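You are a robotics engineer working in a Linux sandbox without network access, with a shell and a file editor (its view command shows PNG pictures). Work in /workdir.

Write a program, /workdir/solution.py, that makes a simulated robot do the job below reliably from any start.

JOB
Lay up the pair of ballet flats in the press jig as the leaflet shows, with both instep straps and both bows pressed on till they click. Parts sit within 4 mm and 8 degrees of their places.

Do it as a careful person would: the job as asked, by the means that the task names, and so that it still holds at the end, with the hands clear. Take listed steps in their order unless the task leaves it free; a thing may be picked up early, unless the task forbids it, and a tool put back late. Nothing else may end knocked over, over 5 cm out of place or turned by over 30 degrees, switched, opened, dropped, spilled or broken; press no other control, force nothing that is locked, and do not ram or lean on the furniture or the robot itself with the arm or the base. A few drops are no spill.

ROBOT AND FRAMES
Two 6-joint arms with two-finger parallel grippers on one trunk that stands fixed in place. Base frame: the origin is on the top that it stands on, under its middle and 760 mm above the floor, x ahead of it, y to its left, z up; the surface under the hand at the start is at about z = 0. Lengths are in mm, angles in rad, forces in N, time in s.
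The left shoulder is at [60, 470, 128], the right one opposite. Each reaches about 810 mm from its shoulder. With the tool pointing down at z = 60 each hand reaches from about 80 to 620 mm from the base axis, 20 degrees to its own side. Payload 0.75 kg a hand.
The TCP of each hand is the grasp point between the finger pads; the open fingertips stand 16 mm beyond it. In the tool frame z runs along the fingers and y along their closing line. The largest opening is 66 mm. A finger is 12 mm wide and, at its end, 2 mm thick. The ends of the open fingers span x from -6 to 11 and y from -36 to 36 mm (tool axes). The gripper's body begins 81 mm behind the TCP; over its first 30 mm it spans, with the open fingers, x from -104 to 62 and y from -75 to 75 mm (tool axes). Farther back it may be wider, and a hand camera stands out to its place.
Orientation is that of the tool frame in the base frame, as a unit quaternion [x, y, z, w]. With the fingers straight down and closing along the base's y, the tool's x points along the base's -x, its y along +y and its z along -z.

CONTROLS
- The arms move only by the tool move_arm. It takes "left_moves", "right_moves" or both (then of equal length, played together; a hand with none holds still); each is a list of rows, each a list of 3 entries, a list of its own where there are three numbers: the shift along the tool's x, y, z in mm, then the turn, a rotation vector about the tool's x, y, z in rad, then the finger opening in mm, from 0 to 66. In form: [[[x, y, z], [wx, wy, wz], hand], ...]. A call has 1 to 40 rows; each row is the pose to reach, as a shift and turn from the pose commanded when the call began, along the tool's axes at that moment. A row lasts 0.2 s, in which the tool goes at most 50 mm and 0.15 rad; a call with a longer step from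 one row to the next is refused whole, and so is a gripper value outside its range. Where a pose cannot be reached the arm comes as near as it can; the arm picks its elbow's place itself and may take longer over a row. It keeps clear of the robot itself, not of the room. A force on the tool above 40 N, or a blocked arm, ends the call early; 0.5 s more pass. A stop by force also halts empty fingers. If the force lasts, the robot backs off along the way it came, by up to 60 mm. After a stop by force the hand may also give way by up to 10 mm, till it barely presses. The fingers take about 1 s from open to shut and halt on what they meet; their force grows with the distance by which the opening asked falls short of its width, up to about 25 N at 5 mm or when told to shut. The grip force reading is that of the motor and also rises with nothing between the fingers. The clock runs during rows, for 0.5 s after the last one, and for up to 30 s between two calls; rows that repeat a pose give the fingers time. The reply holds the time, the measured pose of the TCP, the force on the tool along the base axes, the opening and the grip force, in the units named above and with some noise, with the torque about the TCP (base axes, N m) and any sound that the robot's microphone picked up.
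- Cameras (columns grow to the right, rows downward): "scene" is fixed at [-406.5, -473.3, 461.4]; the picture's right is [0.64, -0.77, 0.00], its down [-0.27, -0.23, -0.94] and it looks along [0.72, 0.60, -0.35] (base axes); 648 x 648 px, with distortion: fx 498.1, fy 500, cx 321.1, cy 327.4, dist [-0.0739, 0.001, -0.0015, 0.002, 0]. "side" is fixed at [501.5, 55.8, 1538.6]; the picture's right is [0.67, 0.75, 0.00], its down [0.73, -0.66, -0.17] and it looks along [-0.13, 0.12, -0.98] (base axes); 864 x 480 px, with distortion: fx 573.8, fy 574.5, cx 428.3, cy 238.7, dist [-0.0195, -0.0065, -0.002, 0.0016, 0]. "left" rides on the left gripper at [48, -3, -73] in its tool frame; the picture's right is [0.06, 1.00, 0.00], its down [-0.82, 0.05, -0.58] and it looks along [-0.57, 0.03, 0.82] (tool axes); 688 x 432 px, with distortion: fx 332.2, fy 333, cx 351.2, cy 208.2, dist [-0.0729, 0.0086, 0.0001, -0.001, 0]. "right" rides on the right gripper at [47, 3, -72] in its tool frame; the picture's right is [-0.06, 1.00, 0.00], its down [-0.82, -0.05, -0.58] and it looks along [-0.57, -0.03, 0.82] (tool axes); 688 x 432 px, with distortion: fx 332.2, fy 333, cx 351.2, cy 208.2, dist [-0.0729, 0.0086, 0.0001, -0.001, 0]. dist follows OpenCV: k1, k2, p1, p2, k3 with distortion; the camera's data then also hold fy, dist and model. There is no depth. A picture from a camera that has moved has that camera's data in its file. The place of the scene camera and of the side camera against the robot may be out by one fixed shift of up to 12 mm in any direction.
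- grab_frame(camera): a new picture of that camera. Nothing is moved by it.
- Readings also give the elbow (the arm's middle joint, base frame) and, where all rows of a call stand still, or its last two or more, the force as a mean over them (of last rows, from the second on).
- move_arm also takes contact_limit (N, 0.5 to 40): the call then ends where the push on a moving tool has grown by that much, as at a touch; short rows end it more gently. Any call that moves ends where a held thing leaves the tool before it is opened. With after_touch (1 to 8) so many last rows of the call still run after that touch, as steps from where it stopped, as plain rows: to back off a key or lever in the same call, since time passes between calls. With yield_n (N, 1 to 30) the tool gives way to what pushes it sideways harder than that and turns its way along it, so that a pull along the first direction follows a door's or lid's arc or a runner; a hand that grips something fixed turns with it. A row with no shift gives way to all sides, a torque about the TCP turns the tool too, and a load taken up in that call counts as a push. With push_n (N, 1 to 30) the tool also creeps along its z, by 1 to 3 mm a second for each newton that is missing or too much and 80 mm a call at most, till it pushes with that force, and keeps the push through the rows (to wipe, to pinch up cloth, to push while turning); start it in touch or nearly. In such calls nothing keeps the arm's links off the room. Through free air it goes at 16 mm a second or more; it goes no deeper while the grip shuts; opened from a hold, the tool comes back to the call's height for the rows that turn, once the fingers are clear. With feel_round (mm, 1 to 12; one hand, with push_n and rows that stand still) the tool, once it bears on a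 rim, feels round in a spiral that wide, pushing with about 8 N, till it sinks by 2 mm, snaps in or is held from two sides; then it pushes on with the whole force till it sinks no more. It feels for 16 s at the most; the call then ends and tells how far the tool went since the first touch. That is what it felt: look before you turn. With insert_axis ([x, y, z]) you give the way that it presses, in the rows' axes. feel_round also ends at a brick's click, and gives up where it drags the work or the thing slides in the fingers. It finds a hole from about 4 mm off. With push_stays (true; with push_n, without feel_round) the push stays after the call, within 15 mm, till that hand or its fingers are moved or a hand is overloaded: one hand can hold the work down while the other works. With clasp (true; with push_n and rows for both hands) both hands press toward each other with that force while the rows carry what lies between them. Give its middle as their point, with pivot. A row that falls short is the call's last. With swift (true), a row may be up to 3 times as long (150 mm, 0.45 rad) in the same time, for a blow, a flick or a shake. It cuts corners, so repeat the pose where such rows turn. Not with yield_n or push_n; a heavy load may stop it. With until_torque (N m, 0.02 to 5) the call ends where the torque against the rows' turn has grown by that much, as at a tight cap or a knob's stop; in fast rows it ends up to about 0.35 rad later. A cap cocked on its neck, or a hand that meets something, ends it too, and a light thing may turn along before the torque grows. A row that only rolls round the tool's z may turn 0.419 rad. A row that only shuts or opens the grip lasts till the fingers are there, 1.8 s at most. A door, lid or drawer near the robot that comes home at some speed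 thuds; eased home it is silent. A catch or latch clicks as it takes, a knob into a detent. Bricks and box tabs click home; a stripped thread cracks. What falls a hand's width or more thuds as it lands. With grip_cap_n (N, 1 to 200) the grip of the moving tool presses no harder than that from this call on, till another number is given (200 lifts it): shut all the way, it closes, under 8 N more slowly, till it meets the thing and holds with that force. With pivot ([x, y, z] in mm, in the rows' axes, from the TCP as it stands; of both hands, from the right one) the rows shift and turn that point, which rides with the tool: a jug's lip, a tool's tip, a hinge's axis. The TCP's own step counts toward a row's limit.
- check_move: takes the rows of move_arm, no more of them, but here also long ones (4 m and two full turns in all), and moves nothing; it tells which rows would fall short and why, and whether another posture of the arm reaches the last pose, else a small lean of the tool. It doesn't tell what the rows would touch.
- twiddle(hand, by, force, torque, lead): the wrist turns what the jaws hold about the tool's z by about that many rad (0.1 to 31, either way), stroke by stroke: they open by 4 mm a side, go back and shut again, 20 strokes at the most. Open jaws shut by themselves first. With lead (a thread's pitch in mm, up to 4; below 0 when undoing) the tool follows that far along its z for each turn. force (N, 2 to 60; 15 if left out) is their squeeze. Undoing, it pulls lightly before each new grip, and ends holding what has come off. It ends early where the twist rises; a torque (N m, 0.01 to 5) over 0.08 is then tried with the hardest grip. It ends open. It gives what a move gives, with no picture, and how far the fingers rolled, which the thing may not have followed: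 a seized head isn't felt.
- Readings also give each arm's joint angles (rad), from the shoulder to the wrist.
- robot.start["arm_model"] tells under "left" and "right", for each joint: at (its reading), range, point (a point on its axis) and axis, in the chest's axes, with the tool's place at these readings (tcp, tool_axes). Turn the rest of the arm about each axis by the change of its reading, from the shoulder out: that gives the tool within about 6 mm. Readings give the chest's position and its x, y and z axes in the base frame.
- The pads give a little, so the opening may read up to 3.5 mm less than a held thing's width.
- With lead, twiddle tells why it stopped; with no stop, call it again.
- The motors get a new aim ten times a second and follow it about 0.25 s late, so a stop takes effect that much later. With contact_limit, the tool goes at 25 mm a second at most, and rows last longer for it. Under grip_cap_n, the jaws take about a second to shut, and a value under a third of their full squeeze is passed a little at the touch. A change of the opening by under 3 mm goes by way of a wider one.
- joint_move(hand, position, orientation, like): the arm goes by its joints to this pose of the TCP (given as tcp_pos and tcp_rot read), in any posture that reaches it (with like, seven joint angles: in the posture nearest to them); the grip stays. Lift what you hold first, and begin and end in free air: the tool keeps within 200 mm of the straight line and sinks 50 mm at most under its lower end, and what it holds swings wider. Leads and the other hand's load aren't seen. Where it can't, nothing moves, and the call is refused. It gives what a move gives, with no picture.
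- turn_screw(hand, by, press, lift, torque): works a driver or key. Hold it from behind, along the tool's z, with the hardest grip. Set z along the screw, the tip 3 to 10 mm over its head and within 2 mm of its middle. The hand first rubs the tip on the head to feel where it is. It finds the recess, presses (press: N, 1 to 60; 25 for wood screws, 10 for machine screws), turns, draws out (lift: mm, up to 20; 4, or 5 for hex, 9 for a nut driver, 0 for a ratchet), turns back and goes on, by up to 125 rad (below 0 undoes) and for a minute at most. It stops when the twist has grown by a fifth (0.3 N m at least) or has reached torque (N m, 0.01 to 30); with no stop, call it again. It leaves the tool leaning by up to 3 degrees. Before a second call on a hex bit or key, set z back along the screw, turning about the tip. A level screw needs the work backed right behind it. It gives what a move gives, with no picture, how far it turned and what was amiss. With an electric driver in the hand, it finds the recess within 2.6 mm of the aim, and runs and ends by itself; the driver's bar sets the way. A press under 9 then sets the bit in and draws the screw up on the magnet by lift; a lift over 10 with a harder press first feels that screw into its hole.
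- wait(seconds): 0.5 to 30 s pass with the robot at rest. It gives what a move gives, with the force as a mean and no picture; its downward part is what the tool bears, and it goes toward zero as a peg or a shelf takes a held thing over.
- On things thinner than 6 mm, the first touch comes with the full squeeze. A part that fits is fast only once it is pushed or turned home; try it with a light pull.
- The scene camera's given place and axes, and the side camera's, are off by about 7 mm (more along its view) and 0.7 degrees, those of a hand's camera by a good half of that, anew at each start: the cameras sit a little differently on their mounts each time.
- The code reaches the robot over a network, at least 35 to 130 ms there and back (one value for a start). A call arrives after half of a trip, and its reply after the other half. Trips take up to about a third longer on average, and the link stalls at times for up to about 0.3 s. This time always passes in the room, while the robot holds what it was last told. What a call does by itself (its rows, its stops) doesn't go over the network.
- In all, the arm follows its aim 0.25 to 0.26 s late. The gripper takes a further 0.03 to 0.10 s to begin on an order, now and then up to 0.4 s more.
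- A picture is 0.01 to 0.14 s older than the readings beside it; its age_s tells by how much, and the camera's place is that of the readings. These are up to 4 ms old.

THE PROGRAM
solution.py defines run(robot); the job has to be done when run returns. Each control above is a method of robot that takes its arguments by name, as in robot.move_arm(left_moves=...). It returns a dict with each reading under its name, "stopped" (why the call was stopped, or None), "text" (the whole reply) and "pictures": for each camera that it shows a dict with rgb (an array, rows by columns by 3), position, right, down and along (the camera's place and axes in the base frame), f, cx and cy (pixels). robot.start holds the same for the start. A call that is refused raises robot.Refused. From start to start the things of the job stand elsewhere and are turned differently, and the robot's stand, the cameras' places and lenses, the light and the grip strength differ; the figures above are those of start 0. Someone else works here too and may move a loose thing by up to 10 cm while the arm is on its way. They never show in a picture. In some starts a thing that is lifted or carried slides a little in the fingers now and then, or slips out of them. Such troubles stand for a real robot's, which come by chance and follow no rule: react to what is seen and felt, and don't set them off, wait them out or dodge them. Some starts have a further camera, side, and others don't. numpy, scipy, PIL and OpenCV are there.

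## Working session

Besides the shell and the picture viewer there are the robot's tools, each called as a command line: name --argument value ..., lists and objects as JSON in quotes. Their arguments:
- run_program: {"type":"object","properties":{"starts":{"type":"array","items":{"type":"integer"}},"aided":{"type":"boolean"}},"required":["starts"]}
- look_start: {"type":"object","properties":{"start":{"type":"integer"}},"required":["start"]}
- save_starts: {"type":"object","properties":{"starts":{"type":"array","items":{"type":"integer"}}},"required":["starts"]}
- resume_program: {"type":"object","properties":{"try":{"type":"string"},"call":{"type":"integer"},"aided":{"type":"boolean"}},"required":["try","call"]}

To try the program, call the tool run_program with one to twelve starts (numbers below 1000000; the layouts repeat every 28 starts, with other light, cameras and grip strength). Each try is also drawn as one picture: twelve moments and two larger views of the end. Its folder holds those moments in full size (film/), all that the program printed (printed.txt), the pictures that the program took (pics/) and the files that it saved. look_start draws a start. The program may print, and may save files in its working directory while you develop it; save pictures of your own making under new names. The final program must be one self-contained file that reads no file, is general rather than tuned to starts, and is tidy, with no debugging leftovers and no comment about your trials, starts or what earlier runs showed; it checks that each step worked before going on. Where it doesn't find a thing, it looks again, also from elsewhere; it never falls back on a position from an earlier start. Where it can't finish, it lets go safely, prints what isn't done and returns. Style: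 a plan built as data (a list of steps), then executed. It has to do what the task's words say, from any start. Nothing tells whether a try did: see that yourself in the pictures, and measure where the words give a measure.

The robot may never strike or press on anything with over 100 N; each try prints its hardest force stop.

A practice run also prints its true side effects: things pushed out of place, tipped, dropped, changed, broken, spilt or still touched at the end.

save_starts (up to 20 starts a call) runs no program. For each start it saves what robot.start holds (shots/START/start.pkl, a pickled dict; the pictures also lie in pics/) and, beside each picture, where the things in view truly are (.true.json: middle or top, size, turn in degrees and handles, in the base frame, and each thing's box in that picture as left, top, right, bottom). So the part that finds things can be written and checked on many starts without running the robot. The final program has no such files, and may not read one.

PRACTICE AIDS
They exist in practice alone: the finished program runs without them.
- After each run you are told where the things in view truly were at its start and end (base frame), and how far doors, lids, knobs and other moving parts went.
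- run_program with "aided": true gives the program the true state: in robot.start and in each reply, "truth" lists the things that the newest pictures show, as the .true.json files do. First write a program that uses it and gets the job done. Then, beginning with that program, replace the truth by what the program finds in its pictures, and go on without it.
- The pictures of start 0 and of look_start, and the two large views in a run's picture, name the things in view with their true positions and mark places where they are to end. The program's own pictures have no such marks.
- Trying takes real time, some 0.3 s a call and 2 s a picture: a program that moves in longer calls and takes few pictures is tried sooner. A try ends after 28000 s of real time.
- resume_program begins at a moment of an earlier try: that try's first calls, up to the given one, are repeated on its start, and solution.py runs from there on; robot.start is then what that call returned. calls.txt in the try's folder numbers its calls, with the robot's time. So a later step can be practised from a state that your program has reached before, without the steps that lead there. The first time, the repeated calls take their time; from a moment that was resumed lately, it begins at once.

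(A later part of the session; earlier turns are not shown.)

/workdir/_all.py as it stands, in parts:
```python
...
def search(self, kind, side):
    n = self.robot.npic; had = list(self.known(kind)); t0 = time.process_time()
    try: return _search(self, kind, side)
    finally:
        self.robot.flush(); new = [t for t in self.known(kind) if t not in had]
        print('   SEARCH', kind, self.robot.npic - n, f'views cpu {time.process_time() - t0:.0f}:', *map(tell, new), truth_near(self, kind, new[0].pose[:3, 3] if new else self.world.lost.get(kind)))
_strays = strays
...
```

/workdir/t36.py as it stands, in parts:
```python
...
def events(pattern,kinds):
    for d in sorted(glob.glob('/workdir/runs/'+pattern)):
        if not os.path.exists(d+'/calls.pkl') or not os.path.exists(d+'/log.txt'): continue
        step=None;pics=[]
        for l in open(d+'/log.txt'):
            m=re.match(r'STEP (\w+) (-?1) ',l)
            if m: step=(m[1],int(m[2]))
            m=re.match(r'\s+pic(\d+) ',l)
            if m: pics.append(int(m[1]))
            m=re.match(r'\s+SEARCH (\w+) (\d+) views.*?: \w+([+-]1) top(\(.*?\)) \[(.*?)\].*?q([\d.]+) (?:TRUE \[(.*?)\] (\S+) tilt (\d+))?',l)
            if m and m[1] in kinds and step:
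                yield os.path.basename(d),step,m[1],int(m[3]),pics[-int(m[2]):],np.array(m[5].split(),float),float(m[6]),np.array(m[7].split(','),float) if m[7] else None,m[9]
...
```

```bash
cd /workdir; grep -H "DROP\|SEARCH\|NOT DONE\|^lay\|^check\|!!\|Trace\|Error" runs/030*/log.txt | grep -v "dropped on purpose\|heard: thud\|heard: snap" | sed 's/runs\/030_start//; s/\/log.txt//; s/  */ /g; s/views cpu/v/' | cut -c1-135 | uniq -c | sed 's/^ *1 //'
```

```text
103: !! 160 joint_move ['stopped (right hand): the held thing left the tool; the commanded pose is now the measured one']
103:lay right heel: a move was stopped (stopped (right hand): the held thing left the tool; the commanded pose is now the measured one)
103: SEARCH heel 4 v 8: heel+1 top() [390. -71.3 14.4] yaw 77 lean 26 q0.90 TRUE [400.0, -69.0, 13.0] 256.0 tilt 154
      6 103:lay right heel: the heel does not sit in its place
103: !! 608 joint_move ['stopped (left hand): the held thing left the tool; the commanded pose is now the measured one']
103:lay left sole: a move was stopped (stopped (left hand): the held thing left the tool; the commanded pose is now the measured one)
103: SEARCH sole 4 v 8: sole+1 top() [127.4 194.6 6.5] yaw -89 lean 0 q0.82 TRUE [139.0, 197.0, 7.0] -89.0 tilt 0
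     12 103:lay right sole: the sole does not sit in its place
103:NOT DONE lay right sole; lay left shank; lay right shank; lay left cushion; lay right cushion; lay left insole; lay right insole; l
107:lay left heel: the heel does not sit in its place
107:lay right sole: the sole does not sit in its place
107:lay right sole: the sole does not show in the fingers
107: !! 388 joint_move ['stopped (right hand): the held thing left the tool; the commanded pose is now the measured one']
107: SEARCH sole 4 v 12: sole-1 top() [311.2 -53.5 27.9] yaw -1 lean 3 q0.84 TRUE [316.0, -52.0, 28.0] -1.0 tilt 2
107: DROP shank lift [376. 421. 53.]
107: SEARCH shank 4 v 4: shank+1 top() [374.9 421. 15.2] yaw -0 lean 0 q0.96 TRUE [382.0, 422.0, 17.0] 0.0 tilt 0
107: DROP cushion over [356. 50. 42.]
107: SEARCH cushion 4 v 3: cushion+1 top() [352.9 49.8 22.8] yaw 178 lean 0 q0.95 TRUE [360.0, 51.0, 23.0] -3.0 tilt 0
107:lay right cushion: a move was stopped (stopped (right hand): the held thing left the tool; the commanded pose is now the measured o
107: SEARCH cushion 4 v 2: cushion+1 top() [397.8 -86.8 24.3] yaw 46 lean 46 q0.92 TRUE [404.0, -84.0, 24.0] 230.0 tilt 135
107:lay right cushion: the fingers shut to 3 mm on the cushion
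107:lay right cushion: the cushion is not where it was
107: SEARCH cushion 46 v 13: TRUE [411.0, -81.0, 27.0] 209.0 tilt 97
107:lay right cushion: no cushion is to be seen
107: SEARCH cushion 46 v 13: TRUE [411.0, -81.0, 27.0] 209.0 tilt 97
107:lay right cushion: no cushion is to be seen
107: SEARCH cushion 46 v 13: TRUE [411.0, -81.0, 27.0] 209.0 tilt 97
107:lay right cushion: no cushion is to be seen
107:NOT DONE lay right cushion; lay left insole; lay right insole; lay left gel; lay right gel; lay left upper; lay right upper; lay le
108:lay right sole: the sole does not sit in its place
108: DROP shank way [404. 375. 71.]
108: SEARCH shank 7 v 5: shank+1 top() [415.3 364.3 8.5] yaw 38 lean 20 q0.77 TRUE [407.0, 366.0, 8.0] 38.0 tilt 0
      2 108:lay left shank: the fingers shut to 0 mm on the shank
108:lay left shank: the shank is not where it was
108: SEARCH shank 4 v 2: shank+1 top() [420.4 370.1 2.3] yaw -141 lean 9 q0.68 TRUE [404.0, 368.0, 8.0] 40.0 tilt 0
108: DROP shank way [ 354. -223. 111.]
108: SEARCH shank 4 v 4: shank+1 top() [ 351.7 -223.7 0.6] yaw -170 lean 0 q0.98 TRUE [349.0, -224.0, 2.0] 10.0 tilt 0
108: DROP strap way [332. 148. 111.]
108: SEARCH strap 49 v 18: TRUE [323.0, 133.0, 40.0] 5.0 tilt 42
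108: SEARCH strap 46 v 19: TRUE [323.0, 133.0, 40.0] 5.0 tilt 42
108: SEARCH strap 49 v 24: TRUE [323.0, 133.0, 40.0] 5.0 tilt 42
108: SEARCH strap 40 v 17: TRUE [323.0, 133.0, 40.0] 5.0 tilt 42
108: SEARCH strap 49 v 20: TRUE [322.0, 132.0, 40.0] 5.0 tilt 42
108:lay right strap: no strap is to be seen
108: SEARCH strap 43 v 17: TRUE [322.0, 132.0, 40.0] 5.0 tilt 42
108:lay right strap: no strap is to be seen
108: SEARCH strap 46 v 17: TRUE [322.0, 132.0, 40.0] 5.0 tilt 42
108:lay right strap: no strap is to be seen
108:NOT DONE lay right strap; lay left bow; lay right bow; check right upper; check right strap; check right bow; check left upper; che
113:lay right sole: the sole is not where it was
113: SEARCH sole 4 v 12: sole-1 top() [ 272.6 -143.5 6.7] yaw -2 lean 0 q0.80 TRUE [280.0, -140.0, 7.0] -2.0 tilt 0
113: DROP shank lift [372. 522. 53.]
113: SEARCH shank 4 v 4: shank+1 top() [371. 523.2 15.5] yaw -170 lean 0 q0.93 TRUE [379.0, 525.0, 17.0] 10.0 tilt 0
113: DROP shank way [326. -97. 109.]
113: SEARCH shank 4 v 3: shank+1 top() [ 330.3 -116. -0.6] yaw -162 lean 2 q0.83 TRUE [335.0, -114.0, 2.0] 17.0 tilt 0
113:lay right shank: the shank does not show in the fingers
113: SEARCH shank 14 v 19: shank+1 top() [ 332.6 -125.3 0.5] yaw -4 lean 0 q0.88 TRUE [336.0, -121.0, 2.0] -5.0 tilt 0
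113:lay left cushion: the cushion is not where it was
113: SEARCH cushion 4 v 2: cushion+1 top() [300.9 506.6 15.6] yaw 3 lean 28 q0.94 TRUE [305.0, 508.0, 15.0] 3.0 tilt 28
113:lay left gel: the gel is not where it was
113: SEARCH gel 4 v 2: gel+1 top() [238.1 503.7 15.2] yaw 10 lean 31 q0.97 TRUE [242.0, 506.0, 15.0] 14.0 tilt 32
113: DROP gel lift [243. 485. 48.]
113: SEARCH gel 4 v 2: gel+1 top() [245.1 487.6 8.4] yaw 22 lean 0 q0.91 TRUE [249.0, 490.0, 9.0] 23.0 tilt 0
113:lay right upper: the upper is not where it was
113: SEARCH upper 23 v 13: upper-1 top() [ 90.9 -262.5 36.3] yaw 172 lean 20 q0.80 TRUE [97.0, -262.0, 37.0] 170.0 tilt 20
113: DROP upper lift [ 127. -257. 65.]
113: SEARCH upper 4 v 7: upper-1 top() [ 97. -258.5 22.5] yaw 172 lean 0 q0.77 TRUE [103.0, -257.0, 22.0] 173.0 tilt 0
113: DROP bow way [449. 310. 93.]
113: SEARCH bow 4 v 3: bow+1 top() [469.3 291.5 5.1] yaw 95 lean 0 q0.81 TRUE [473.0, 295.0, 5.0] -85.0 tilt 180
113:lay left bow: the bow does not click
113: SEARCH bow 4 v 4: bow+1 top() [211.1 300. 5.2] yaw -0 lean 0 q0.81 TRUE [214.0, 302.0, 5.0] 180.0 tilt 180
113:lay right bow: a pose is out of the right arm's reach
113: SEARCH bow 4 v 3: bow+1 top() [ 130.5 -256.7 4.8] yaw 1 lean 0 q0.70 TRUE [371.0, 149.0, 64.0] 180.0 tilt 0
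113: DROP bow over [363. 39. 76.]
113: SEARCH bow 4 v 5: bow+1 top() [359.2 32.9 60.2] yaw 29 lean 16 q0.88 TRUE [371.0, 149.0, 64.0] 180.0 tilt 0
114:lay right sole: the sole is not where it was
114: SEARCH sole 4 v 10: sole-1 top() [ 199.8 -183. 6.6] yaw 18 lean 0 q0.89 TRUE [206.0, -180.0, 7.0] 18.0 tilt 0
114: DROP shank way [293. 76. 92.]
114: SEARCH shank 21 v 22: shank+1 top() [292.2 70.7 28.4] yaw 1 lean 47 q0.86 TRUE [297.0, 73.0, 30.0] 1.0 tilt 43
114: DROP shank over [295. -56. 41.]
114: SEARCH shank 4 v 5: shank+1 top() [293.9 -56.6 25. ] yaw 180 lean 0 q0.00 TRUE [300.0, -52.0, 23.0] 0.0 tilt 0
114: DROP cushion way [370. 230. 96.]
114: SEARCH cushion 4 v 3: cushion+1 top() [369. 231.4 2. ] yaw -1 lean 0 q0.92 TRUE [371.0, 237.0, 2.0] -1.0 tilt 0
114: DROP gel way [ 377. -285. 81.]
114: SEARCH gel 4 v 2: gel+1 top() [ 383.7 -285.9 2.8] yaw 179 lean 0 q0.92 TRUE [389.0, -281.0, 3.0] -1.0 tilt 0
114: DROP upper way [171. -56. 97.]
114: SEARCH upper 4 v 9: upper-1 top(90, 0) [194.4 -46.4 51.5] yaw 39 lean 44 q0.79 TRUE [198.0, -42.0, 52.0] 58.0 tilt 51
     11 114:lay right upper: a pose is out of the right arm's reach
114:NOT DONE lay right upper; lay left strap; lay right strap; lay left bow; lay right bow; check right upper; check right strap; check
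115: DROP shank over [303. 251. 42.]
115: SEARCH shank 10 v 9: shank+1 top() [307.6 250.1 22.7] yaw 1 lean 14 q0.80 TRUE [305.0, 251.0, 25.0] 1.0 tilt 5
115:lay left shank: the fingers shut to 0 mm on the shank
115: DROP shank lift [ 235. -229. 54.]
115: SEARCH shank 4 v 4: shank+1 top() [ 233.9 -229. 15.2] yaw -179 lean 0 q0.94 TRUE [234.0, -228.0, 17.0] 1.0 tilt 0
115: DROP gel way [316. 591. 74.]
115: SEARCH gel 4 v 2: gel+1 top() [339.2 574.8 9. ] yaw 145 lean 2 q0.96 TRUE [334.0, 578.0, 9.0] -34.0 tilt 0
115:lay left gel: the gel is not where it was
115: SEARCH gel 4 v 2: gel+1 top() [313.4 628.2 8.3] yaw 143 lean 0 q0.87 TRUE [307.0, 632.0, 9.0] -37.0 tilt 0
115: DROP strap over [311. 249. 66.]
115: SEARCH strap 4 v 3: strap+1 top() [312.3 248.5 61.6] yaw 180 lean 1 q0.81 TRUE [308.0, 253.0, 62.0] 1.0 tilt 0
115: DROP strap over [150. 1. 19.]
115: SEARCH strap 4 v 2: strap+1 top(0, 90) [131. 0.5 6. ] yaw 180 lean 0 q0.91 TRUE [308.0, 253.0, 62.0] 1.0 tilt 0
115: DROP bow way [353. 248. 129.]
115: SEARCH bow 6 v 4: bow+1 top() [322.5 242.7 34.4] yaw 107 lean 1 q0.85 TRUE [318.0, 247.0, 33.0] 108.0 tilt 180
      2 115:lay left bow: the left hand touches something
115:lay left bow: the fingers do not get down round the bow
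115:lay left bow: the left hand touches something
      2 115:lay left bow: the fingers do not get down round the bow
115: SEARCH bow 37 v 7: TRUE [321.0, 245.0, 33.0] 91.0 tilt 180
115: SEARCH bow 40 v 7: TRUE [321.0, 245.0, 33.0] 91.0 tilt 180
115: SEARCH bow 37 v 7: TRUE [321.0, 245.0, 33.0] 91.0 tilt 180
      2 115: SEARCH bow 37 v 6: TRUE [321.0, 245.0, 33.0] 91.0 tilt 180
115: SEARCH bow 40 v 9: TRUE [321.0, 245.0, 33.0] 91.0 tilt 180
115: SEARCH bow 37 v 6: TRUE [321.0, 245.0, 33.0] 91.0 tilt 180
115:lay right bow: no bow is to be seen
115: SEARCH bow 37 v 7: TRUE [321.0, 245.0, 33.0] 91.0 tilt 180
115:lay right bow: no bow is to be seen
115: SEARCH bow 37 v 7: TRUE [321.0, 245.0, 33.0] 91.0 tilt 180
115:lay right bow: no bow is to be seen
115:NOT DONE lay right bow; check right upper; check right strap; check right bow; check left upper; check left strap; check left bow
116: !! 217 joint_move ['stopped (right hand): the held thing left the tool; the commanded pose is now the measured one']
116:lay right sole: a move was stopped (stopped (right hand): the held thing left the tool; the commanded pose is now the measured one)
116: SEARCH sole 4 v 10: sole-1 top() [ 175.4 -253.3 6.8] yaw -3 lean 0 q0.79 TRUE [162.0, -256.0, 7.0] -4.0 tilt 0
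116: DROP shank way [390. 305. 73.]
116: SEARCH shank 11 v 8: shank+1 top() [445.2 77.9 4.1] yaw 91 lean 60 q0.94 TRUE [384.0, 300.0, 2.0] 0.0 tilt 0
      3 116:lay left shank: the shank cannot be fetched from where it lies
116: SEARCH shank 83 v 71: shank+1 top() [535.5 292.3 10.4] yaw 4 lean 68 q0.87 TRUE [384.0, 300.0, 2.0] 0.0 tilt 0
      3 116:lay left shank: the shank cannot be fetched from where it lies
116: SEARCH shank 19 v 10: shank+1 top() [390. 300.7 0.4] yaw 0 lean 0 q0.97 TRUE [384.0, 300.0, 2.0] 0.0 tilt 0
116: DROP shank way [296. -72. 94.]
116: SEARCH shank 4 v 4: shank+1 top() [292.5 -62.7 25.6] yaw -10 lean 0 q0.90 TRUE [283.0, -63.0, 27.0] 169.0 tilt 180
116:lay right shank: the shank does not sit in its place
116:lay right shank: the fingers shut to 0 mm on the shank
116: DROP cushion way [ 393. -160. 98.]
116: SEARCH cushion 4 v 3: cushion+1 top() [ 417.2 -194.6 2.2] yaw 34 lean 0 q0.89 TRUE [408.0, -194.0, 2.0] 214.0 tilt 180
116:lay left insole: the insole is not where it was
116: SEARCH insole 4 v 5: insole+1 top() [309.8 363.6 14.4] yaw -22 lean 5 q0.96 TRUE [305.0, 365.0, 14.0] -23.0 tilt 4
116:lay left gel: a move was stopped (stopped (left hand): the held thing left the tool; the commanded pose is now the measured one)
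116: SEARCH gel 4 v 4: gel+1 top() [257.2 55.9 30.7] yaw -180 lean 11 q0.94 TRUE [250.0, 57.0, 31.0] -1.0 tilt 11
116: DROP strap lift [538. 455. 43.]
116: SEARCH strap 4 v 1: strap+1 top(0, 90) [518. 444.3 5.9] yaw -153 lean 0 q0.89 TRUE [515.0, 443.0, 6.0] 26.0 tilt 90
116: DROP strap way [316. -63. 112.]
116: SEARCH strap 37 v 12: TRUE [308.0, 55.0, 62.0] 180.0 tilt 0
116:lay right strap: no strap is to be seen
116: SEARCH strap 49 v 21: TRUE [308.0, 55.0, 62.0] 180.0 tilt 0
116:lay right strap: no strap is to be seen
116: SEARCH strap 40 v 15: TRUE [308.0, 55.0, 62.0] 180.0 tilt 0
116:lay right strap: no strap is to be seen
116:NOT DONE lay right strap; lay left bow; lay right bow; check right upper; check right strap; check right bow; check left upper; che
117: DROP shank over [248. 0. 16.]
117: SEARCH shank 4 v 4: shank+1 top() [249.9 -1.3 0.6] yaw 0 lean 0 q0.88 TRUE [247.0, -1.0, 2.0] 180.0 tilt 0
117: DROP insole way [321. 452. 73.]
117: SEARCH insole 4 v 7: insole+1 top() [346.2 449.9 37.8] yaw -3 lean 3 q0.96 TRUE [344.0, 451.0, 38.0] -3.0 tilt 3
117: DROP gel over [256. 147. 43.]
117: SEARCH gel 4 v 4: gel+1 top() [253.3 146.2 30.1] yaw 1 lean 0 q0.83 TRUE [250.0, 148.0, 28.0] 1.0 tilt 0
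117: DROP strap over [312. 253. 66.]
117: !! 877 joint_move ['stopped (left hand): the held thing left the tool; the commanded pose is now the measured one']
117: SEARCH strap 4 v 4: strap+1 top() [311.6 252.4 61.5] yaw -179 lean 1 q0.81 TRUE [308.0, 253.0, 62.0] 181.0 tilt 0
117: DROP bow way [439. 448. 69.]
117: SEARCH bow 4 v 3: bow+1 top() [436.8 451.8 4.8] yaw 4 lean 0 q0.81 TRUE [432.0, 452.0, 5.0] 4.0 tilt 0
118: DROP shank way [301. 87. 93.]
118: SEARCH shank 101 v 84: shank+1 top() [ 505.3 1022.9 4.7] yaw -89 lean 43 q0.35 TRUE [312.0, 110.0, 9.0] 260.0 tilt 15
      3 118:lay left shank: the shank cannot be fetched from where it lies
118: SEARCH shank 46 v 38: shank+1 top() [624.2 189.5 5.9] yaw 2 lean 65 q0.86 TRUE [312.0, 110.0, 9.0] 260.0 tilt 15
      3 118:lay left shank: the shank cannot be fetched from where it lies
118: SEARCH shank 8 v 5: shank+1 top() [523.6 185.5 4.9] yaw 2 lean 74 q0.89 TRUE [312.0, 110.0, 9.0] 260.0 tilt 15
      3 118:lay left shank: the shank cannot be fetched from where it lies
118: SEARCH shank 72 v 53: shank+1 top() [692.4 367.4 7.6] yaw 89 lean 67 q0.70 TRUE [312.0, 110.0, 9.0] 260.0 tilt 15
      2 118:lay left shank: the shank cannot be fetched from where it lies
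118:NOT DONE lay left shank; lay right shank; lay left cushion; lay right cushion; lay left insole; lay right insole; lay left gel; lay
119:lay left heel: the heel does not sit in its place
119:lay left heel: the fingers shut to 56 mm on the heel
119: DROP shank way [386. 237. 81.]
119: SEARCH shank 4 v 4: shank+1 top() [385.2 234.8 0.4] yaw -147 lean 0 q0.96 TRUE [396.0, 236.0, 2.0] 32.0 tilt 0
119: DROP gel over [242. -54. 43.]
119: SEARCH gel 4 v 4: gel+1 top() [242.3 -54.8 30.5] yaw 0 lean 0 q0.89 TRUE [251.0, -51.0, 28.0] 0.0 tilt 0
119: DROP upper way [ 139. -135. 82.]
119: SEARCH upper 4 v 7: upper-1 top() [ 161.7 -162. 22.7] yaw -51 lean 0 q0.80 TRUE [169.0, -158.0, 22.0] -51.0 tilt 0
119: DROP bow over [362. 48. 76.]
119: SEARCH bow 6 v 5: bow+1 top() [361.5 48.3 64.6] yaw 180 lean 0 q0.88 TRUE [370.0, 50.0, 66.0] -1.0 tilt 0
119: DROP bow way [ 412. -151. 104.]
119: SEARCH bow 4 v 3: bow+1 top() [ 362. -156.2 4.8] yaw 1 lean 0 q0.74 TRUE [370.0, 50.0, 64.0] 180.0 tilt 0
```

```bash
cd /workdir && wc -l src/* && ls runs | tail -3 && cat mk.py
```

```text
    84 src/a_geom.py
    29 src/b_colours.py
    96 src/c_mesh.py
   152 src/c_parts.py
    63 src/d_kinematics.py
   279 src/e_picture.py
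   193 src/f_world.py
   131 src/g_sight.py
   299 src/h_finding.py
    96 src/i_room.py
   225 src/j_arm.py
   175 src/k_grips.py
   464 src/l_worker.py
    34 src/z_plan.py
  2320 total
030_start117
030_start118
030_start119
# mk.py final | mk.py STEPS [RESUME] [extra file / settings]
import sys,glob,os
src=''.join(open(f).read() for f in sorted(glob.glob('/workdir/src/*.py')))
if sys.argv[1]=='final': open('/workdir/solution.py','w').write(src)
else:
    res=eval(sys.argv[2]) if len(sys.argv)>2 else None
    extra=''.join((open(a).read() if os.path.exists(a) else a)+'\n' for a in sys.argv[3:])
    open('/workdir/solution.py','w').write(src+f'\nSTEPS={int(sys.argv[1])}\nRESUME={res!r}\n'+open('/workdir/devwrap.py').read()+'\n'+extra)
```

```bash
cd /workdir && cat src/l_worker.py
```

```text
# ---------------------------------------------------------------- the work

HOVER = 15.0
PRESS_TRIES = [(0, 0), (0, 0), (1.2, 0), (-1.2, 0), (0, 1.1), (0, -1.1), (2.3, 0), (-2.3, 0), (1.3, 1.3), (-1.3, -1.3),
               (1.3, -1.3), (-1.3, 1.3)]
BENCH = Thing("bench", 1, pose())

# The action names a method of the worker; that makes one try and returns the steps that are to take this one's place.
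Step = collections.namedtuple("Step", "action kind side", defaults=("", 0))


class Aim(collections.namedtuple("Aim", "base place stop")):
    """A place in the frame of another thing, and the height there below which no fingertip can go."""

    @property
    def target(self):
        return self.base.pose @ self.place

    def tool(self, load):
        T = self.target @ inv(load.pose)
        tips = carry(inv(self.base.pose) @ T, FINGERTIP + [[-5, 0, 0], [5, 0, 0]])
        return raised(T, max(self.stop + 0.4 - tips[:, 2].min(), 0))

    def turned_to(self, thing):
        """The same aim turned half round, if the thing is the same either way and lies nearer to that."""
        turned = thing.kind in SAME_TURNED_ROUND and (inv(self.target) @ thing.pose)[0, 0] < 0
        return self._replace(place=self.place @ flat(0, 0, 0, np.pi * turned))

    def miss(self, arm):
        return misfit(arm.load, arm.tool @ arm.load.pose, self.target)[0]


class Worker:
    def __init__(self, robot):
        self.robot, self.world, self.dice = robot, World(), np.random.default_rng(1)
        self.arms = {hand: Arm(robot, self.world, hand) for hand in HANDS}
        self.casts, self.laid, self.phantoms = {}, {}, collections.defaultdict(list)
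        self.bow_upside_down, self.work_disturbed = False, False

    def known(self, kind):
        return [thing for thing in self.world.all_of(kind) if thing not in self.laid.values()]

    def use(self, arm):
        """Gets the other arm out of the way."""
        for other in self.arms.values():
            if other is not arm:
                other.park()
        return arm

    # ------------------------------------------------------------ looking

    def look(self, arm, but=()):
        """Takes a picture, and with the known things in it makes sure of where the hand is."""
        picture = Picture(arm.picture(), self.casts[arm.hand])
        sight = Sight(self.world, arm.hand, arm.q, picture, arm.width, self.dice)
        sight.follow_all(but)
        return sight

    def look_round(self, arm, turn):
        """Takes pictures all round an arm's base and of the middle of the bench, and finds the camera's mount."""
        side, shots = SIDE[arm.hand], []
        views = [down(*shoulder(arm.hand)[:2] + 190 * np.array([np.cos(b), np.sin(b)]), 325, b, -0.21)
                 for b in np.radians([-35, -70, -105, 0, 35, 70, 105]) * side + turn]
        views[3:3] = [down(230, 130 * side, 200, -0.44 * side), down(310, 190 * side, 170, -1.4 * side)]
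        for T in views:
            arm.go_near(T)
            shots.append((arm.picture(), arm.q, arm.width))
        arm.set_opening(30)
        shots.append((arm.picture(), arm.q, arm.width))
        arm.set_opening(WIDE_OPEN)
        self.casts[arm.hand] = cast = np.median([unit(Picture.bench_colour(data["rgb"])) for data, _, _ in shots], 0)
        fingers = [(Picture(data, cast), Marks.of_fingers(opening)) for data, _, opening in (shots[5], shots[-1])]
        self.world.mounts[arm.hand] = fit_mount(fingers, arm.given_mount)
        return [Sight(self.world, arm.hand, q, Picture(data, cast), opening, self.dice) for data, q, opening in shots[:-1]]

    def view_of(self, arm, point, height):
        out = point[:2] - shoulder(arm.hand)[:2]
        distance = np.linalg.norm(out)
        r = np.clip(distance - 0.3 * height + 25, 170, 640 - 0.65 * height)
        tilt = np.clip(np.arctan2(distance - r + 48, height + 73) - 0.32, -0.3, 0.3)
        return down(*shoulder(arm.hand)[:2] + out * r / distance, height, np.arctan2(out[1], out[0]), tilt)

    def nearest_arm(self, point):
        return self.arms["left" if point[1] > 0 else "right"]

    def search_views(self, side, around):
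        """Ever more views of the bench: first round a place where a thing was, then of all that the arms can reach."""
        if around is not None:
            arm = self.nearest_arm(around)
            yield arm, self.view_of(arm, around, 240)
            for angle in np.arange(4) * np.pi / 2:
                yield arm, self.view_of(arm, around + 85 * np.array([np.cos(angle), np.sin(angle), 0]), 170)
        for hand in HANDS[::side]:
            for radius, bearings in ((500, range(-100, 61, 20)), (270, range(105, -106, -35))):
                for b in np.radians(bearings) * SIDE[hand]:
                    point = shoulder(hand) + radius * np.array([np.cos(b), np.sin(b), 0]) + self.dice.uniform(-30, 30, 3)
                    yield self.arms[hand], self.view_of(self.arms[hand], point, 180)

    def look_closely(self, arm, thing, yaw, but=()):
        """Looks at a thing from above, towards this yaw, and drawn back so that all of it shows."""
        size = thing.size.max()
        middle = carry(thing.pose, (0, 0, thing.size[2] / 3))
        self.use(arm).go_near(down(*middle + [0, 0, 61 + 0.3 * size], yaw) @ pose((10 + 0.25 * size, 0, 0)))
        return self.look(arm, but)

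    def looks_round(self, arm, thing, but=()):
        """Close sights of a thing from ever more sides."""
        out = thing.pose[:2, 3] - shoulder(arm.hand)[:2]
        bearing = np.arctan2(out[1], out[0])
        first = np.sign(wrap(heading(arm.tool) + np.pi - bearing)) or 1
        for turn in (0.7, -0.7, 1.7, -1.7, 0):
            with contextlib.suppress(Mishap):
                yield self.look_closely(arm, thing, bearing + first * turn, but)

    def examine(self, guess):
        """Looks closely at what may be a stray part; returns the way in which it lies, if any, with these sights."""
        def near(points):
            return np.linalg.norm(points[:, :2] - guess.pose[:2, 3], axis=1) < 15 + 0.2 * guess.size.max()

        sights = list(itertools.islice(self.looks_round(self.nearest_arm(guess.pose[:3, 3]), guess), 3))
        found = strays(sights, guess.kind, guess.side, near)[:1]
        return [(sights, stray) for stray in found if stray.quality > 0.8 * LOOKS[guess.kind].quality]

    def loose(self, kind, side):
        return [thing for thing in self.known(kind) if thing.side == side or kind not in HANDED]

    def is_missing(self, kind, side):
        if kind in SEATS and kind not in HANDED:
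            return len(self.world.all_of(kind)) < 2
        return not self.loose(kind, side)

    def in_the_open(self, points):
        return on_work_area(points) & (cell_distance(self.world, ring(points[:, :2], 0)) > 8)

    def search(self, kind, side):
        """Looks till a missing thing shows clearly; a doubtful one is taken only if there is no better anywhere."""
        examined, doubtful, clear = list(self.phantoms[kind]), [], 0.95 * LOOKS[kind].quality
        for arm, T in self.search_views(side, self.world.lost.get(kind)):
            with contextlib.suppress(Mishap):
                self.use(arm).go_near(T)
                sight = self.look(arm)
                if kind not in SEATS:
                    discover([sight], kind)
                for guess in strays([sight], kind, side, self.in_the_open)[:3] if kind in SEATS else ():
                    if guess.quality > 0.68 * clear and all(gap(guess.pose, T) > 15 for T in examined):
                        examined.append(guess.pose)
                        doubtful += self.examine(guess)
                        if doubtful and doubtful[-1][1].quality > clear:
                            adopt(*doubtful.pop())
                            break
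            if not self.is_missing(kind, side):
                break
        if doubtful and self.is_missing(kind, side):
            adopt(*max(doubtful, key=lambda entry: entry[1].quality))
        if not self.is_missing(kind, side):
            self.world.lost.pop(kind, None)

    def find(self, kind, side):
        """A thing of this kind that is not laid yet: the one already at work on, else the one farthest to this side."""
        for thing in self.loose(kind, side):
            if len(thing.failed_grips) > 2:
                self.phantoms[kind].append(thing.pose)
                self.world.lose(thing, thing.pose[:3, 3])
        if self.is_missing(kind, side):
            self.search(kind, side)
        if not self.loose(kind, side):
            self.phantoms[kind].clear()
            for thing in self.known(kind):
                self.world.forget(thing)
            raise NotFound(f"no {kind} is to be seen")
        return max(self.loose(kind, side), key=lambda thing: (thing.handled, thing.pose[1, 3] * side))

    def sits(self, thing, aim, slack, arm=None):
        """Whether a part is seen to sit in its place; what seems amiss is looked at from further sides."""
        aim, seen = aim.turned_to(thing), 0
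        for sight in self.looks_round(arm or self.nearest_arm(aim.target[:3, 3]), thing, [thing]):
            seen += sight.follow(thing, SLID)
            across, high = misfit(thing, thing.pose, aim.target)
            if seen >= 2 and across < 2.2 + slack and high < 2.0 + slack:
                return True
        if not seen:
            self.world.lose(thing, thing.pose[:3, 3])
        return False

    # ------------------------------------------------------------ picking up and putting down

    def pick(self, thing, hold):
        arm, grip, size = self.use(hold.arm), hold.grip, thing.size[0]
        over = max(thing.size[2] - grip.z, 0) + HOVER - 3
        arm.go_near(drawn_back(thing.pose @ hold.tool, 45 + 0.3 * size) @ pose((10 + 0.25 * size, 0, 0)))
        seen = self.look(arm, [thing]).follow(thing, SLID, SHIFTED)
        if seen:
            arm.approach(arm.with_headroom(drawn_back(thing.pose @ hold.tool, over)), from_afar=True)
            seen = self.look(arm, [thing]).follow(thing, SLID)
        if not seen:
            self.world.lose(thing, thing.pose[:3, 3])
            raise Mishap(f"the {thing.kind} is not where it was")
        arm.set_opening(grip.width + grip.gape)
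        for turn in range(5):
            across, high = misfit(thing, drawn_back(arm.tool, -over) @ inv(hold.tool), thing.pose)
            if across < 1.2 + 0.15 * turn and high < 6:
                break
            arm.approach(drawn_back(thing.pose @ hold.tool, over))
        thing.handled, thing.relayed = True, False
        self.grasp(thing, hold)
        self.world.take(arm.hand, arm.q, thing)
        arm.load, arm.hold, arm.held_width = thing, hold, arm.width
        self.centre_between_fingers(thing, hold)
        arm.rise(40)
        if thing.kind in LARGE_KINDS:
            self.look_with_load(arm)

    def grasp(self, thing, hold):
        """Comes down round a thing and shuts the fingers; a thin one is taken with the tips on what lies under it."""
        arm, grip, T = hold.arm, hold.grip, thing.pose @ hold.tool
        self.come_down(arm, drawn_back(T, 0.8 if grip.top - grip.z > 2.45 else -2.2))
        if arm.tool[2, 3] - T[2, 3] > 5:
            trouble = "the fingers do not get down round"
        else:
            arm.set_opening(0)
            trouble = None if -4.5 < arm.width - grip.width < 2.5 else f"the fingers shut to {arm.width:.0f} mm on"
        if trouble or self.world.clicked:
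            self.world.loosen(thing, SLID)
            thing.failed_grips.append((grip.x, grip.turn))
            arm.set_opening(max(grip.width + grip.gape, arm.width + 6))
            raise Mishap(f"{trouble or 'there is no need to lift'} the {thing.kind}")

    @staticmethod
    def come_down(arm, T):
        """Lowers the fingers till their height is right, or till they touch."""
        extra, free = 0.0, arm.push
        for _ in range(4):
            arm.lower(drawn_back(T, extra))
            miss = arm.tool[2, 3] - T[2, 3]
            if miss < 0.7 or arm.push > free + 5:
                break
            extra -= miss

    def centre_between_fingers(self, thing, hold):
        across = int(hold.grip.turn > 1)
        squeezed, held = spread(0.4, 0.3, 0.015, 0.05), spread(50, 50, 1, 0.015)
        squeezed[1 - across], held[1 - across], held[3 + across] = 2.0, 0.4, 0.02
        self.world.loosen(thing, squeezed)
        self.world.pin(thing, inv(hold.tool), held)

    def look_with_load(self, arm):
        if not arm.holds_load:
            raise Mishap(f"the {arm.load.kind} slipped out of the fingers")
        sight = self.look(arm)
        if not sight.follow(arm.load, SLID, SWUNG):
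            raise Mishap(f"the {arm.load.kind} does not show in the fingers")
        return sight

    def bring_near(self, arm, aim):
        arm.go_near(raised(aim.tool(arm.load), 70) @ pose((25, 0, 0)))
        fit = self.look_with_load(arm).fits.get(aim.base)
        if fit and fit.count > 50 and fit.quality < 0.3:
            self.work_disturbed = True
            raise Mishap(f"the {aim.base.kind} is not where it was")

    def line_up(self, arm, aim, from_afar):
        """Brings the load exactly above its aim."""
        arm.approach(raised(aim.tool(arm.load), HOVER), from_afar)
        self.look_with_load(arm)
        for turn in range(7):
            if aim.miss(arm) < 0.45 + 0.07 * turn:
                break
            arm.approach(raised(aim.tool(arm.load), HOVER))

    def put(self, arm, aim):
        """Brings the load down onto its aim, and sees that it has got there."""
        self.bring_near(arm, aim)
        for attempt in range(5):
            self.line_up(arm, aim, attempt == 0)
            arm.lower(aim.tool(arm.load))
            self.look_with_load(arm)
            if aim.miss(arm) < 1.2 + 0.3 * attempt:
                return
            arm.rise(HOVER + 10)
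        raise Mishap(f"the {arm.load.kind} does not come to its place")

    def press_on(self, arm, aim):
        """Presses the load onto its aim till it clicks; where it does not, tries again a little to the side."""
        self.bring_near(arm, aim)
        may_be_upside_down = arm.load.kind == "bow" and arm.load.strayed
        for attempt, (x, y) in enumerate(PRESS_TRIES[:4] if may_be_upside_down else PRESS_TRIES):
            beside = aim._replace(place=aim.place @ flat(x, y))
            self.line_up(arm, beside, attempt == 0)
            T = beside.tool(arm.load)
            for depth in range(0, 17, 2):
                arm.lower(raised(T, -depth))
                if self.world.clicked or arm.push > 17:
                    break
            if not self.world.clicked:
                self.work_disturbed = True
                arm.wait(1.0)
                arm.lower(raised(T, 2))
                arm.wait(0.5)
            if self.world.clicked:
                return
            arm.rise(HOVER + 10)
        self.bow_upside_down = may_be_upside_down and not self.world.clicked
        raise Mishap(f"the {arm.load.kind} does not click")

    def release(self, arm, target):
        """Lets go of the load, which should come to rest at the target's height, and backs off upwards."""
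        thing, arm.load = arm.load, None
        self.world.leave(arm.hand, arm.q, thing)
        thing.pose = raised(thing.pose, target[2, 3] - thing.pose[2, 3])
        self.world.loosen(thing, spread(0.8, 0.6, 0.02, 0.02))
        arm.set_opening(arm.width + 11)
        self.back_off(arm)

    @staticmethod
    def back_off(arm):
        arm.rise(arm.with_headroom(drawn_back(arm.tool, 35))[2, 3] - arm.tool[2, 3])
        if arm.width < WIDE_OPEN - 3:
            arm.set_opening(WIDE_OPEN)

    def relay(self, thing, target):
        """Sets a thing down, as upright as can be, on a free spot from which an arm can bring it to its target."""
        arms, tool = list(self.arms.values()), tool_on_part(thing, GRIPS[thing.kind][0], 0, 0)
        layers = sorted(arms, key=lambda arm: pose_cost(arm, thing, target @ tool, 0, False))
        layers = layers[:1] + [arm for arm in layers[1:] if pose_cost(arm, thing, target @ tool, 0, False) < 5]
        hold, spot = best_relay(holds_of(arms, thing, grips_of(thing), FETCHING_TILTS), thing, layers)
        if not hold:
            thing.failed_grips.append(None)
            raise Mishap(f"the {thing.kind} cannot be fetched from where it lies")
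        self.pick(thing, hold)
        self.put(hold.arm, Aim(BENCH, spot, 0))
        self.release(hold.arm, spot)
        if thing.topple and thing.kind in HANDED:
            self.world.lose(thing, spot[:3, 3])
        elif thing.topple:
            self.world.forget(thing)
            thing = come_to_rest(thing)
            self.world.add(hold.arm.hand, hold.arm.q, thing, spread(3, 0.4, 0.01, 0.05))
        thing.handled = thing.relayed = True

    def transfer(self, thing, hold, aim, slack):
        arm, snaps = hold.arm, thing.kind in SNAPPING
        self.pick(thing, hold)
        (self.press_on if snaps else self.put)(arm, aim)
        self.release(arm, aim.target)
        if not snaps and not self.sits(thing, aim, slack, arm):
            raise Mishap(f"the {thing.kind} does not sit in its place")

    def set_aside(self, arm):
        """Sets the load down on a free spot; since it may have swung in the fingers, it goes there high up."""
        thing, high = arm.load, 50 + 0.5 * arm.load.size.max()
        spots = sorted(free_spots([arm], thing)[:400], key=lambda entry: entry[0] + gap(entry[1], arm.tool) / 100)[:30]
        spot = min(spots, key=lambda entry: entry[0] + pose_cost(arm, thing, entry[1] @ arm.hold.tool, arm.width))[1]
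        thing.pose = inv(arm.hold.tool)
        T = Aim(BENCH, spot, 0).tool(thing)
        arm.rise(40)
        arm.go_near(raised(arm.tool, high - 30))
        arm.go_near(raised(T, high + 20))
        for height in np.arange(1, high, 5)[::-1]:
            arm.lower(raised(T, height))
            if arm.push > 11:
                break
        self.release(arm, spot)
        self.world.lose(thing, spot[:3, 3])

    def recover(self):
        """After a mishap: sets aside what is still held, notes what has fallen, and gets the hands clear."""
        for arm in self.arms.values():
            for last in (False, False, True):
                with contextlib.suppress(Mishap):
                    if arm.load:
                        arm.wait(1.0)
                        if arm.holds_load and not last:
                            self.set_aside(arm)
                            break
                        self.world.lose(arm.load, arm.tool[:3, 3])
                        arm.load = None
                    if not arm.parked:
                        self.back_off(arm)
                    break
        self.work_disturbed |= self.world.clicked

    # ------------------------------------------------------------ the steps

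    def aim_of(self, step):
        seat = SEATS[step.kind]
        base = self.laid.get((seat.base, step.side)) or self.find(seat.base, step.side)
        return Aim(base, place_of(step.kind, step.side), seat.stop)

    def cover(self, step, covered):
        for kind in COVERS.get(step.kind, ()):
            self.laid[kind, step.side].covered = covered

    def bring_along(self, thing):
        """What has clicked onto an upper is wherever that is."""
        for kind in SNAPPING if thing.kind == "upper" else ():
            if (kind, thing.side) in self.laid:
                place = lie_of(thing.kind, thing.side, thing.topple) @ place_of(kind, thing.side)
                self.world.seat(self.laid[kind, thing.side], thing, place, SEATED)

    def note_laid(self, step, thing):
        self.cover(step, True)
        self.laid[step.kind, step.side], self.world.clicked = thing, False
        self.bring_along(thing)
        return []

    def checks_due(self):
        """Steps that check all laid parts that show, for when something may have shifted the work."""
        self.work_disturbed = False
        return [Step("check", *key) for key, thing in self.laid.items() if not thing.covered]

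    def survey(self, step, slack):
        self.world.wipe()
        for arm in self.arms.values():
            arm.rise(max(290 - arm.tool[2, 3], 10))
            arm.park()
        sights = [sight for arm in self.arms.values() for sight in self.look_round(self.use(arm), 0.2 * np.sin(10 * slack))]
        take_stock(sights)
        for hand in HANDS:
            if agreement([sight for sight in sights if sight.hand == hand]) < 0.7 - slack / 2:
                raise Mishap(f"the pictures of the {hand} camera do not agree")
        return []

    def locate(self, step, slack):
        self.find(step.kind, 1)
        return []

    def lay(self, step, slack):
        """Makes one move with a part: into its place if it can go there at once, else to where it can."""
        aim, thing = self.aim_of(step), self.find(step.kind, step.side)
        off = misfit(thing, thing.pose, aim.turned_to(thing).target)[0]
        if self.world.clicked if step.kind in SNAPPING else off < 4 and self.sits(thing, aim, slack):
            return self.note_laid(step, thing)
        thing = self.find(step.kind, step.side)
        self.bring_along(thing)
        on_work = over(self.world.all_of("jig"), 15)(thing.middle[None])[0]
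        if self.work_disturbed and not on_work:
            return self.checks_due() + [step]
        if self.bow_upside_down and step.kind == "bow":
            thing.topple, self.bow_upside_down = thing.topple or UPSIDE_DOWN, False
        self.work_disturbed |= on_work and off > 12
        direct = not thing.topple and not (self.work_disturbed and step.kind in COVERS)
        holds = holds_of(list(self.arms.values()), thing, GRIPS[step.kind][:1], TILTS) if direct else []
        choice = best_transfer(holds, thing, aim.target)
        if not choice or choice[0].cost > (20 if thing.relayed else 10):
            self.relay(thing, aim.target)
            return [step]
        self.transfer(thing, choice[0], aim._replace(place=aim.place @ choice[1]), slack)
        return self.note_laid(step, thing)

    def check(self, step, slack):
        """Has a laid part laid anew if it is clearly out of its place; what has clicked is fast unless it has popped."""
        fast = step.kind in SNAPPING and not self.world.popped
        if fast or self.sits(self.laid[step.kind, step.side], self.aim_of(step), slack + 1.4):
            return []
        del self.laid[step.kind, step.side]
        self.cover(step, False)
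        return [step._replace(action="lay")]

    def withdraw(self, step, slack):
        for arm in self.arms.values():
            arm.park()
        return []
```

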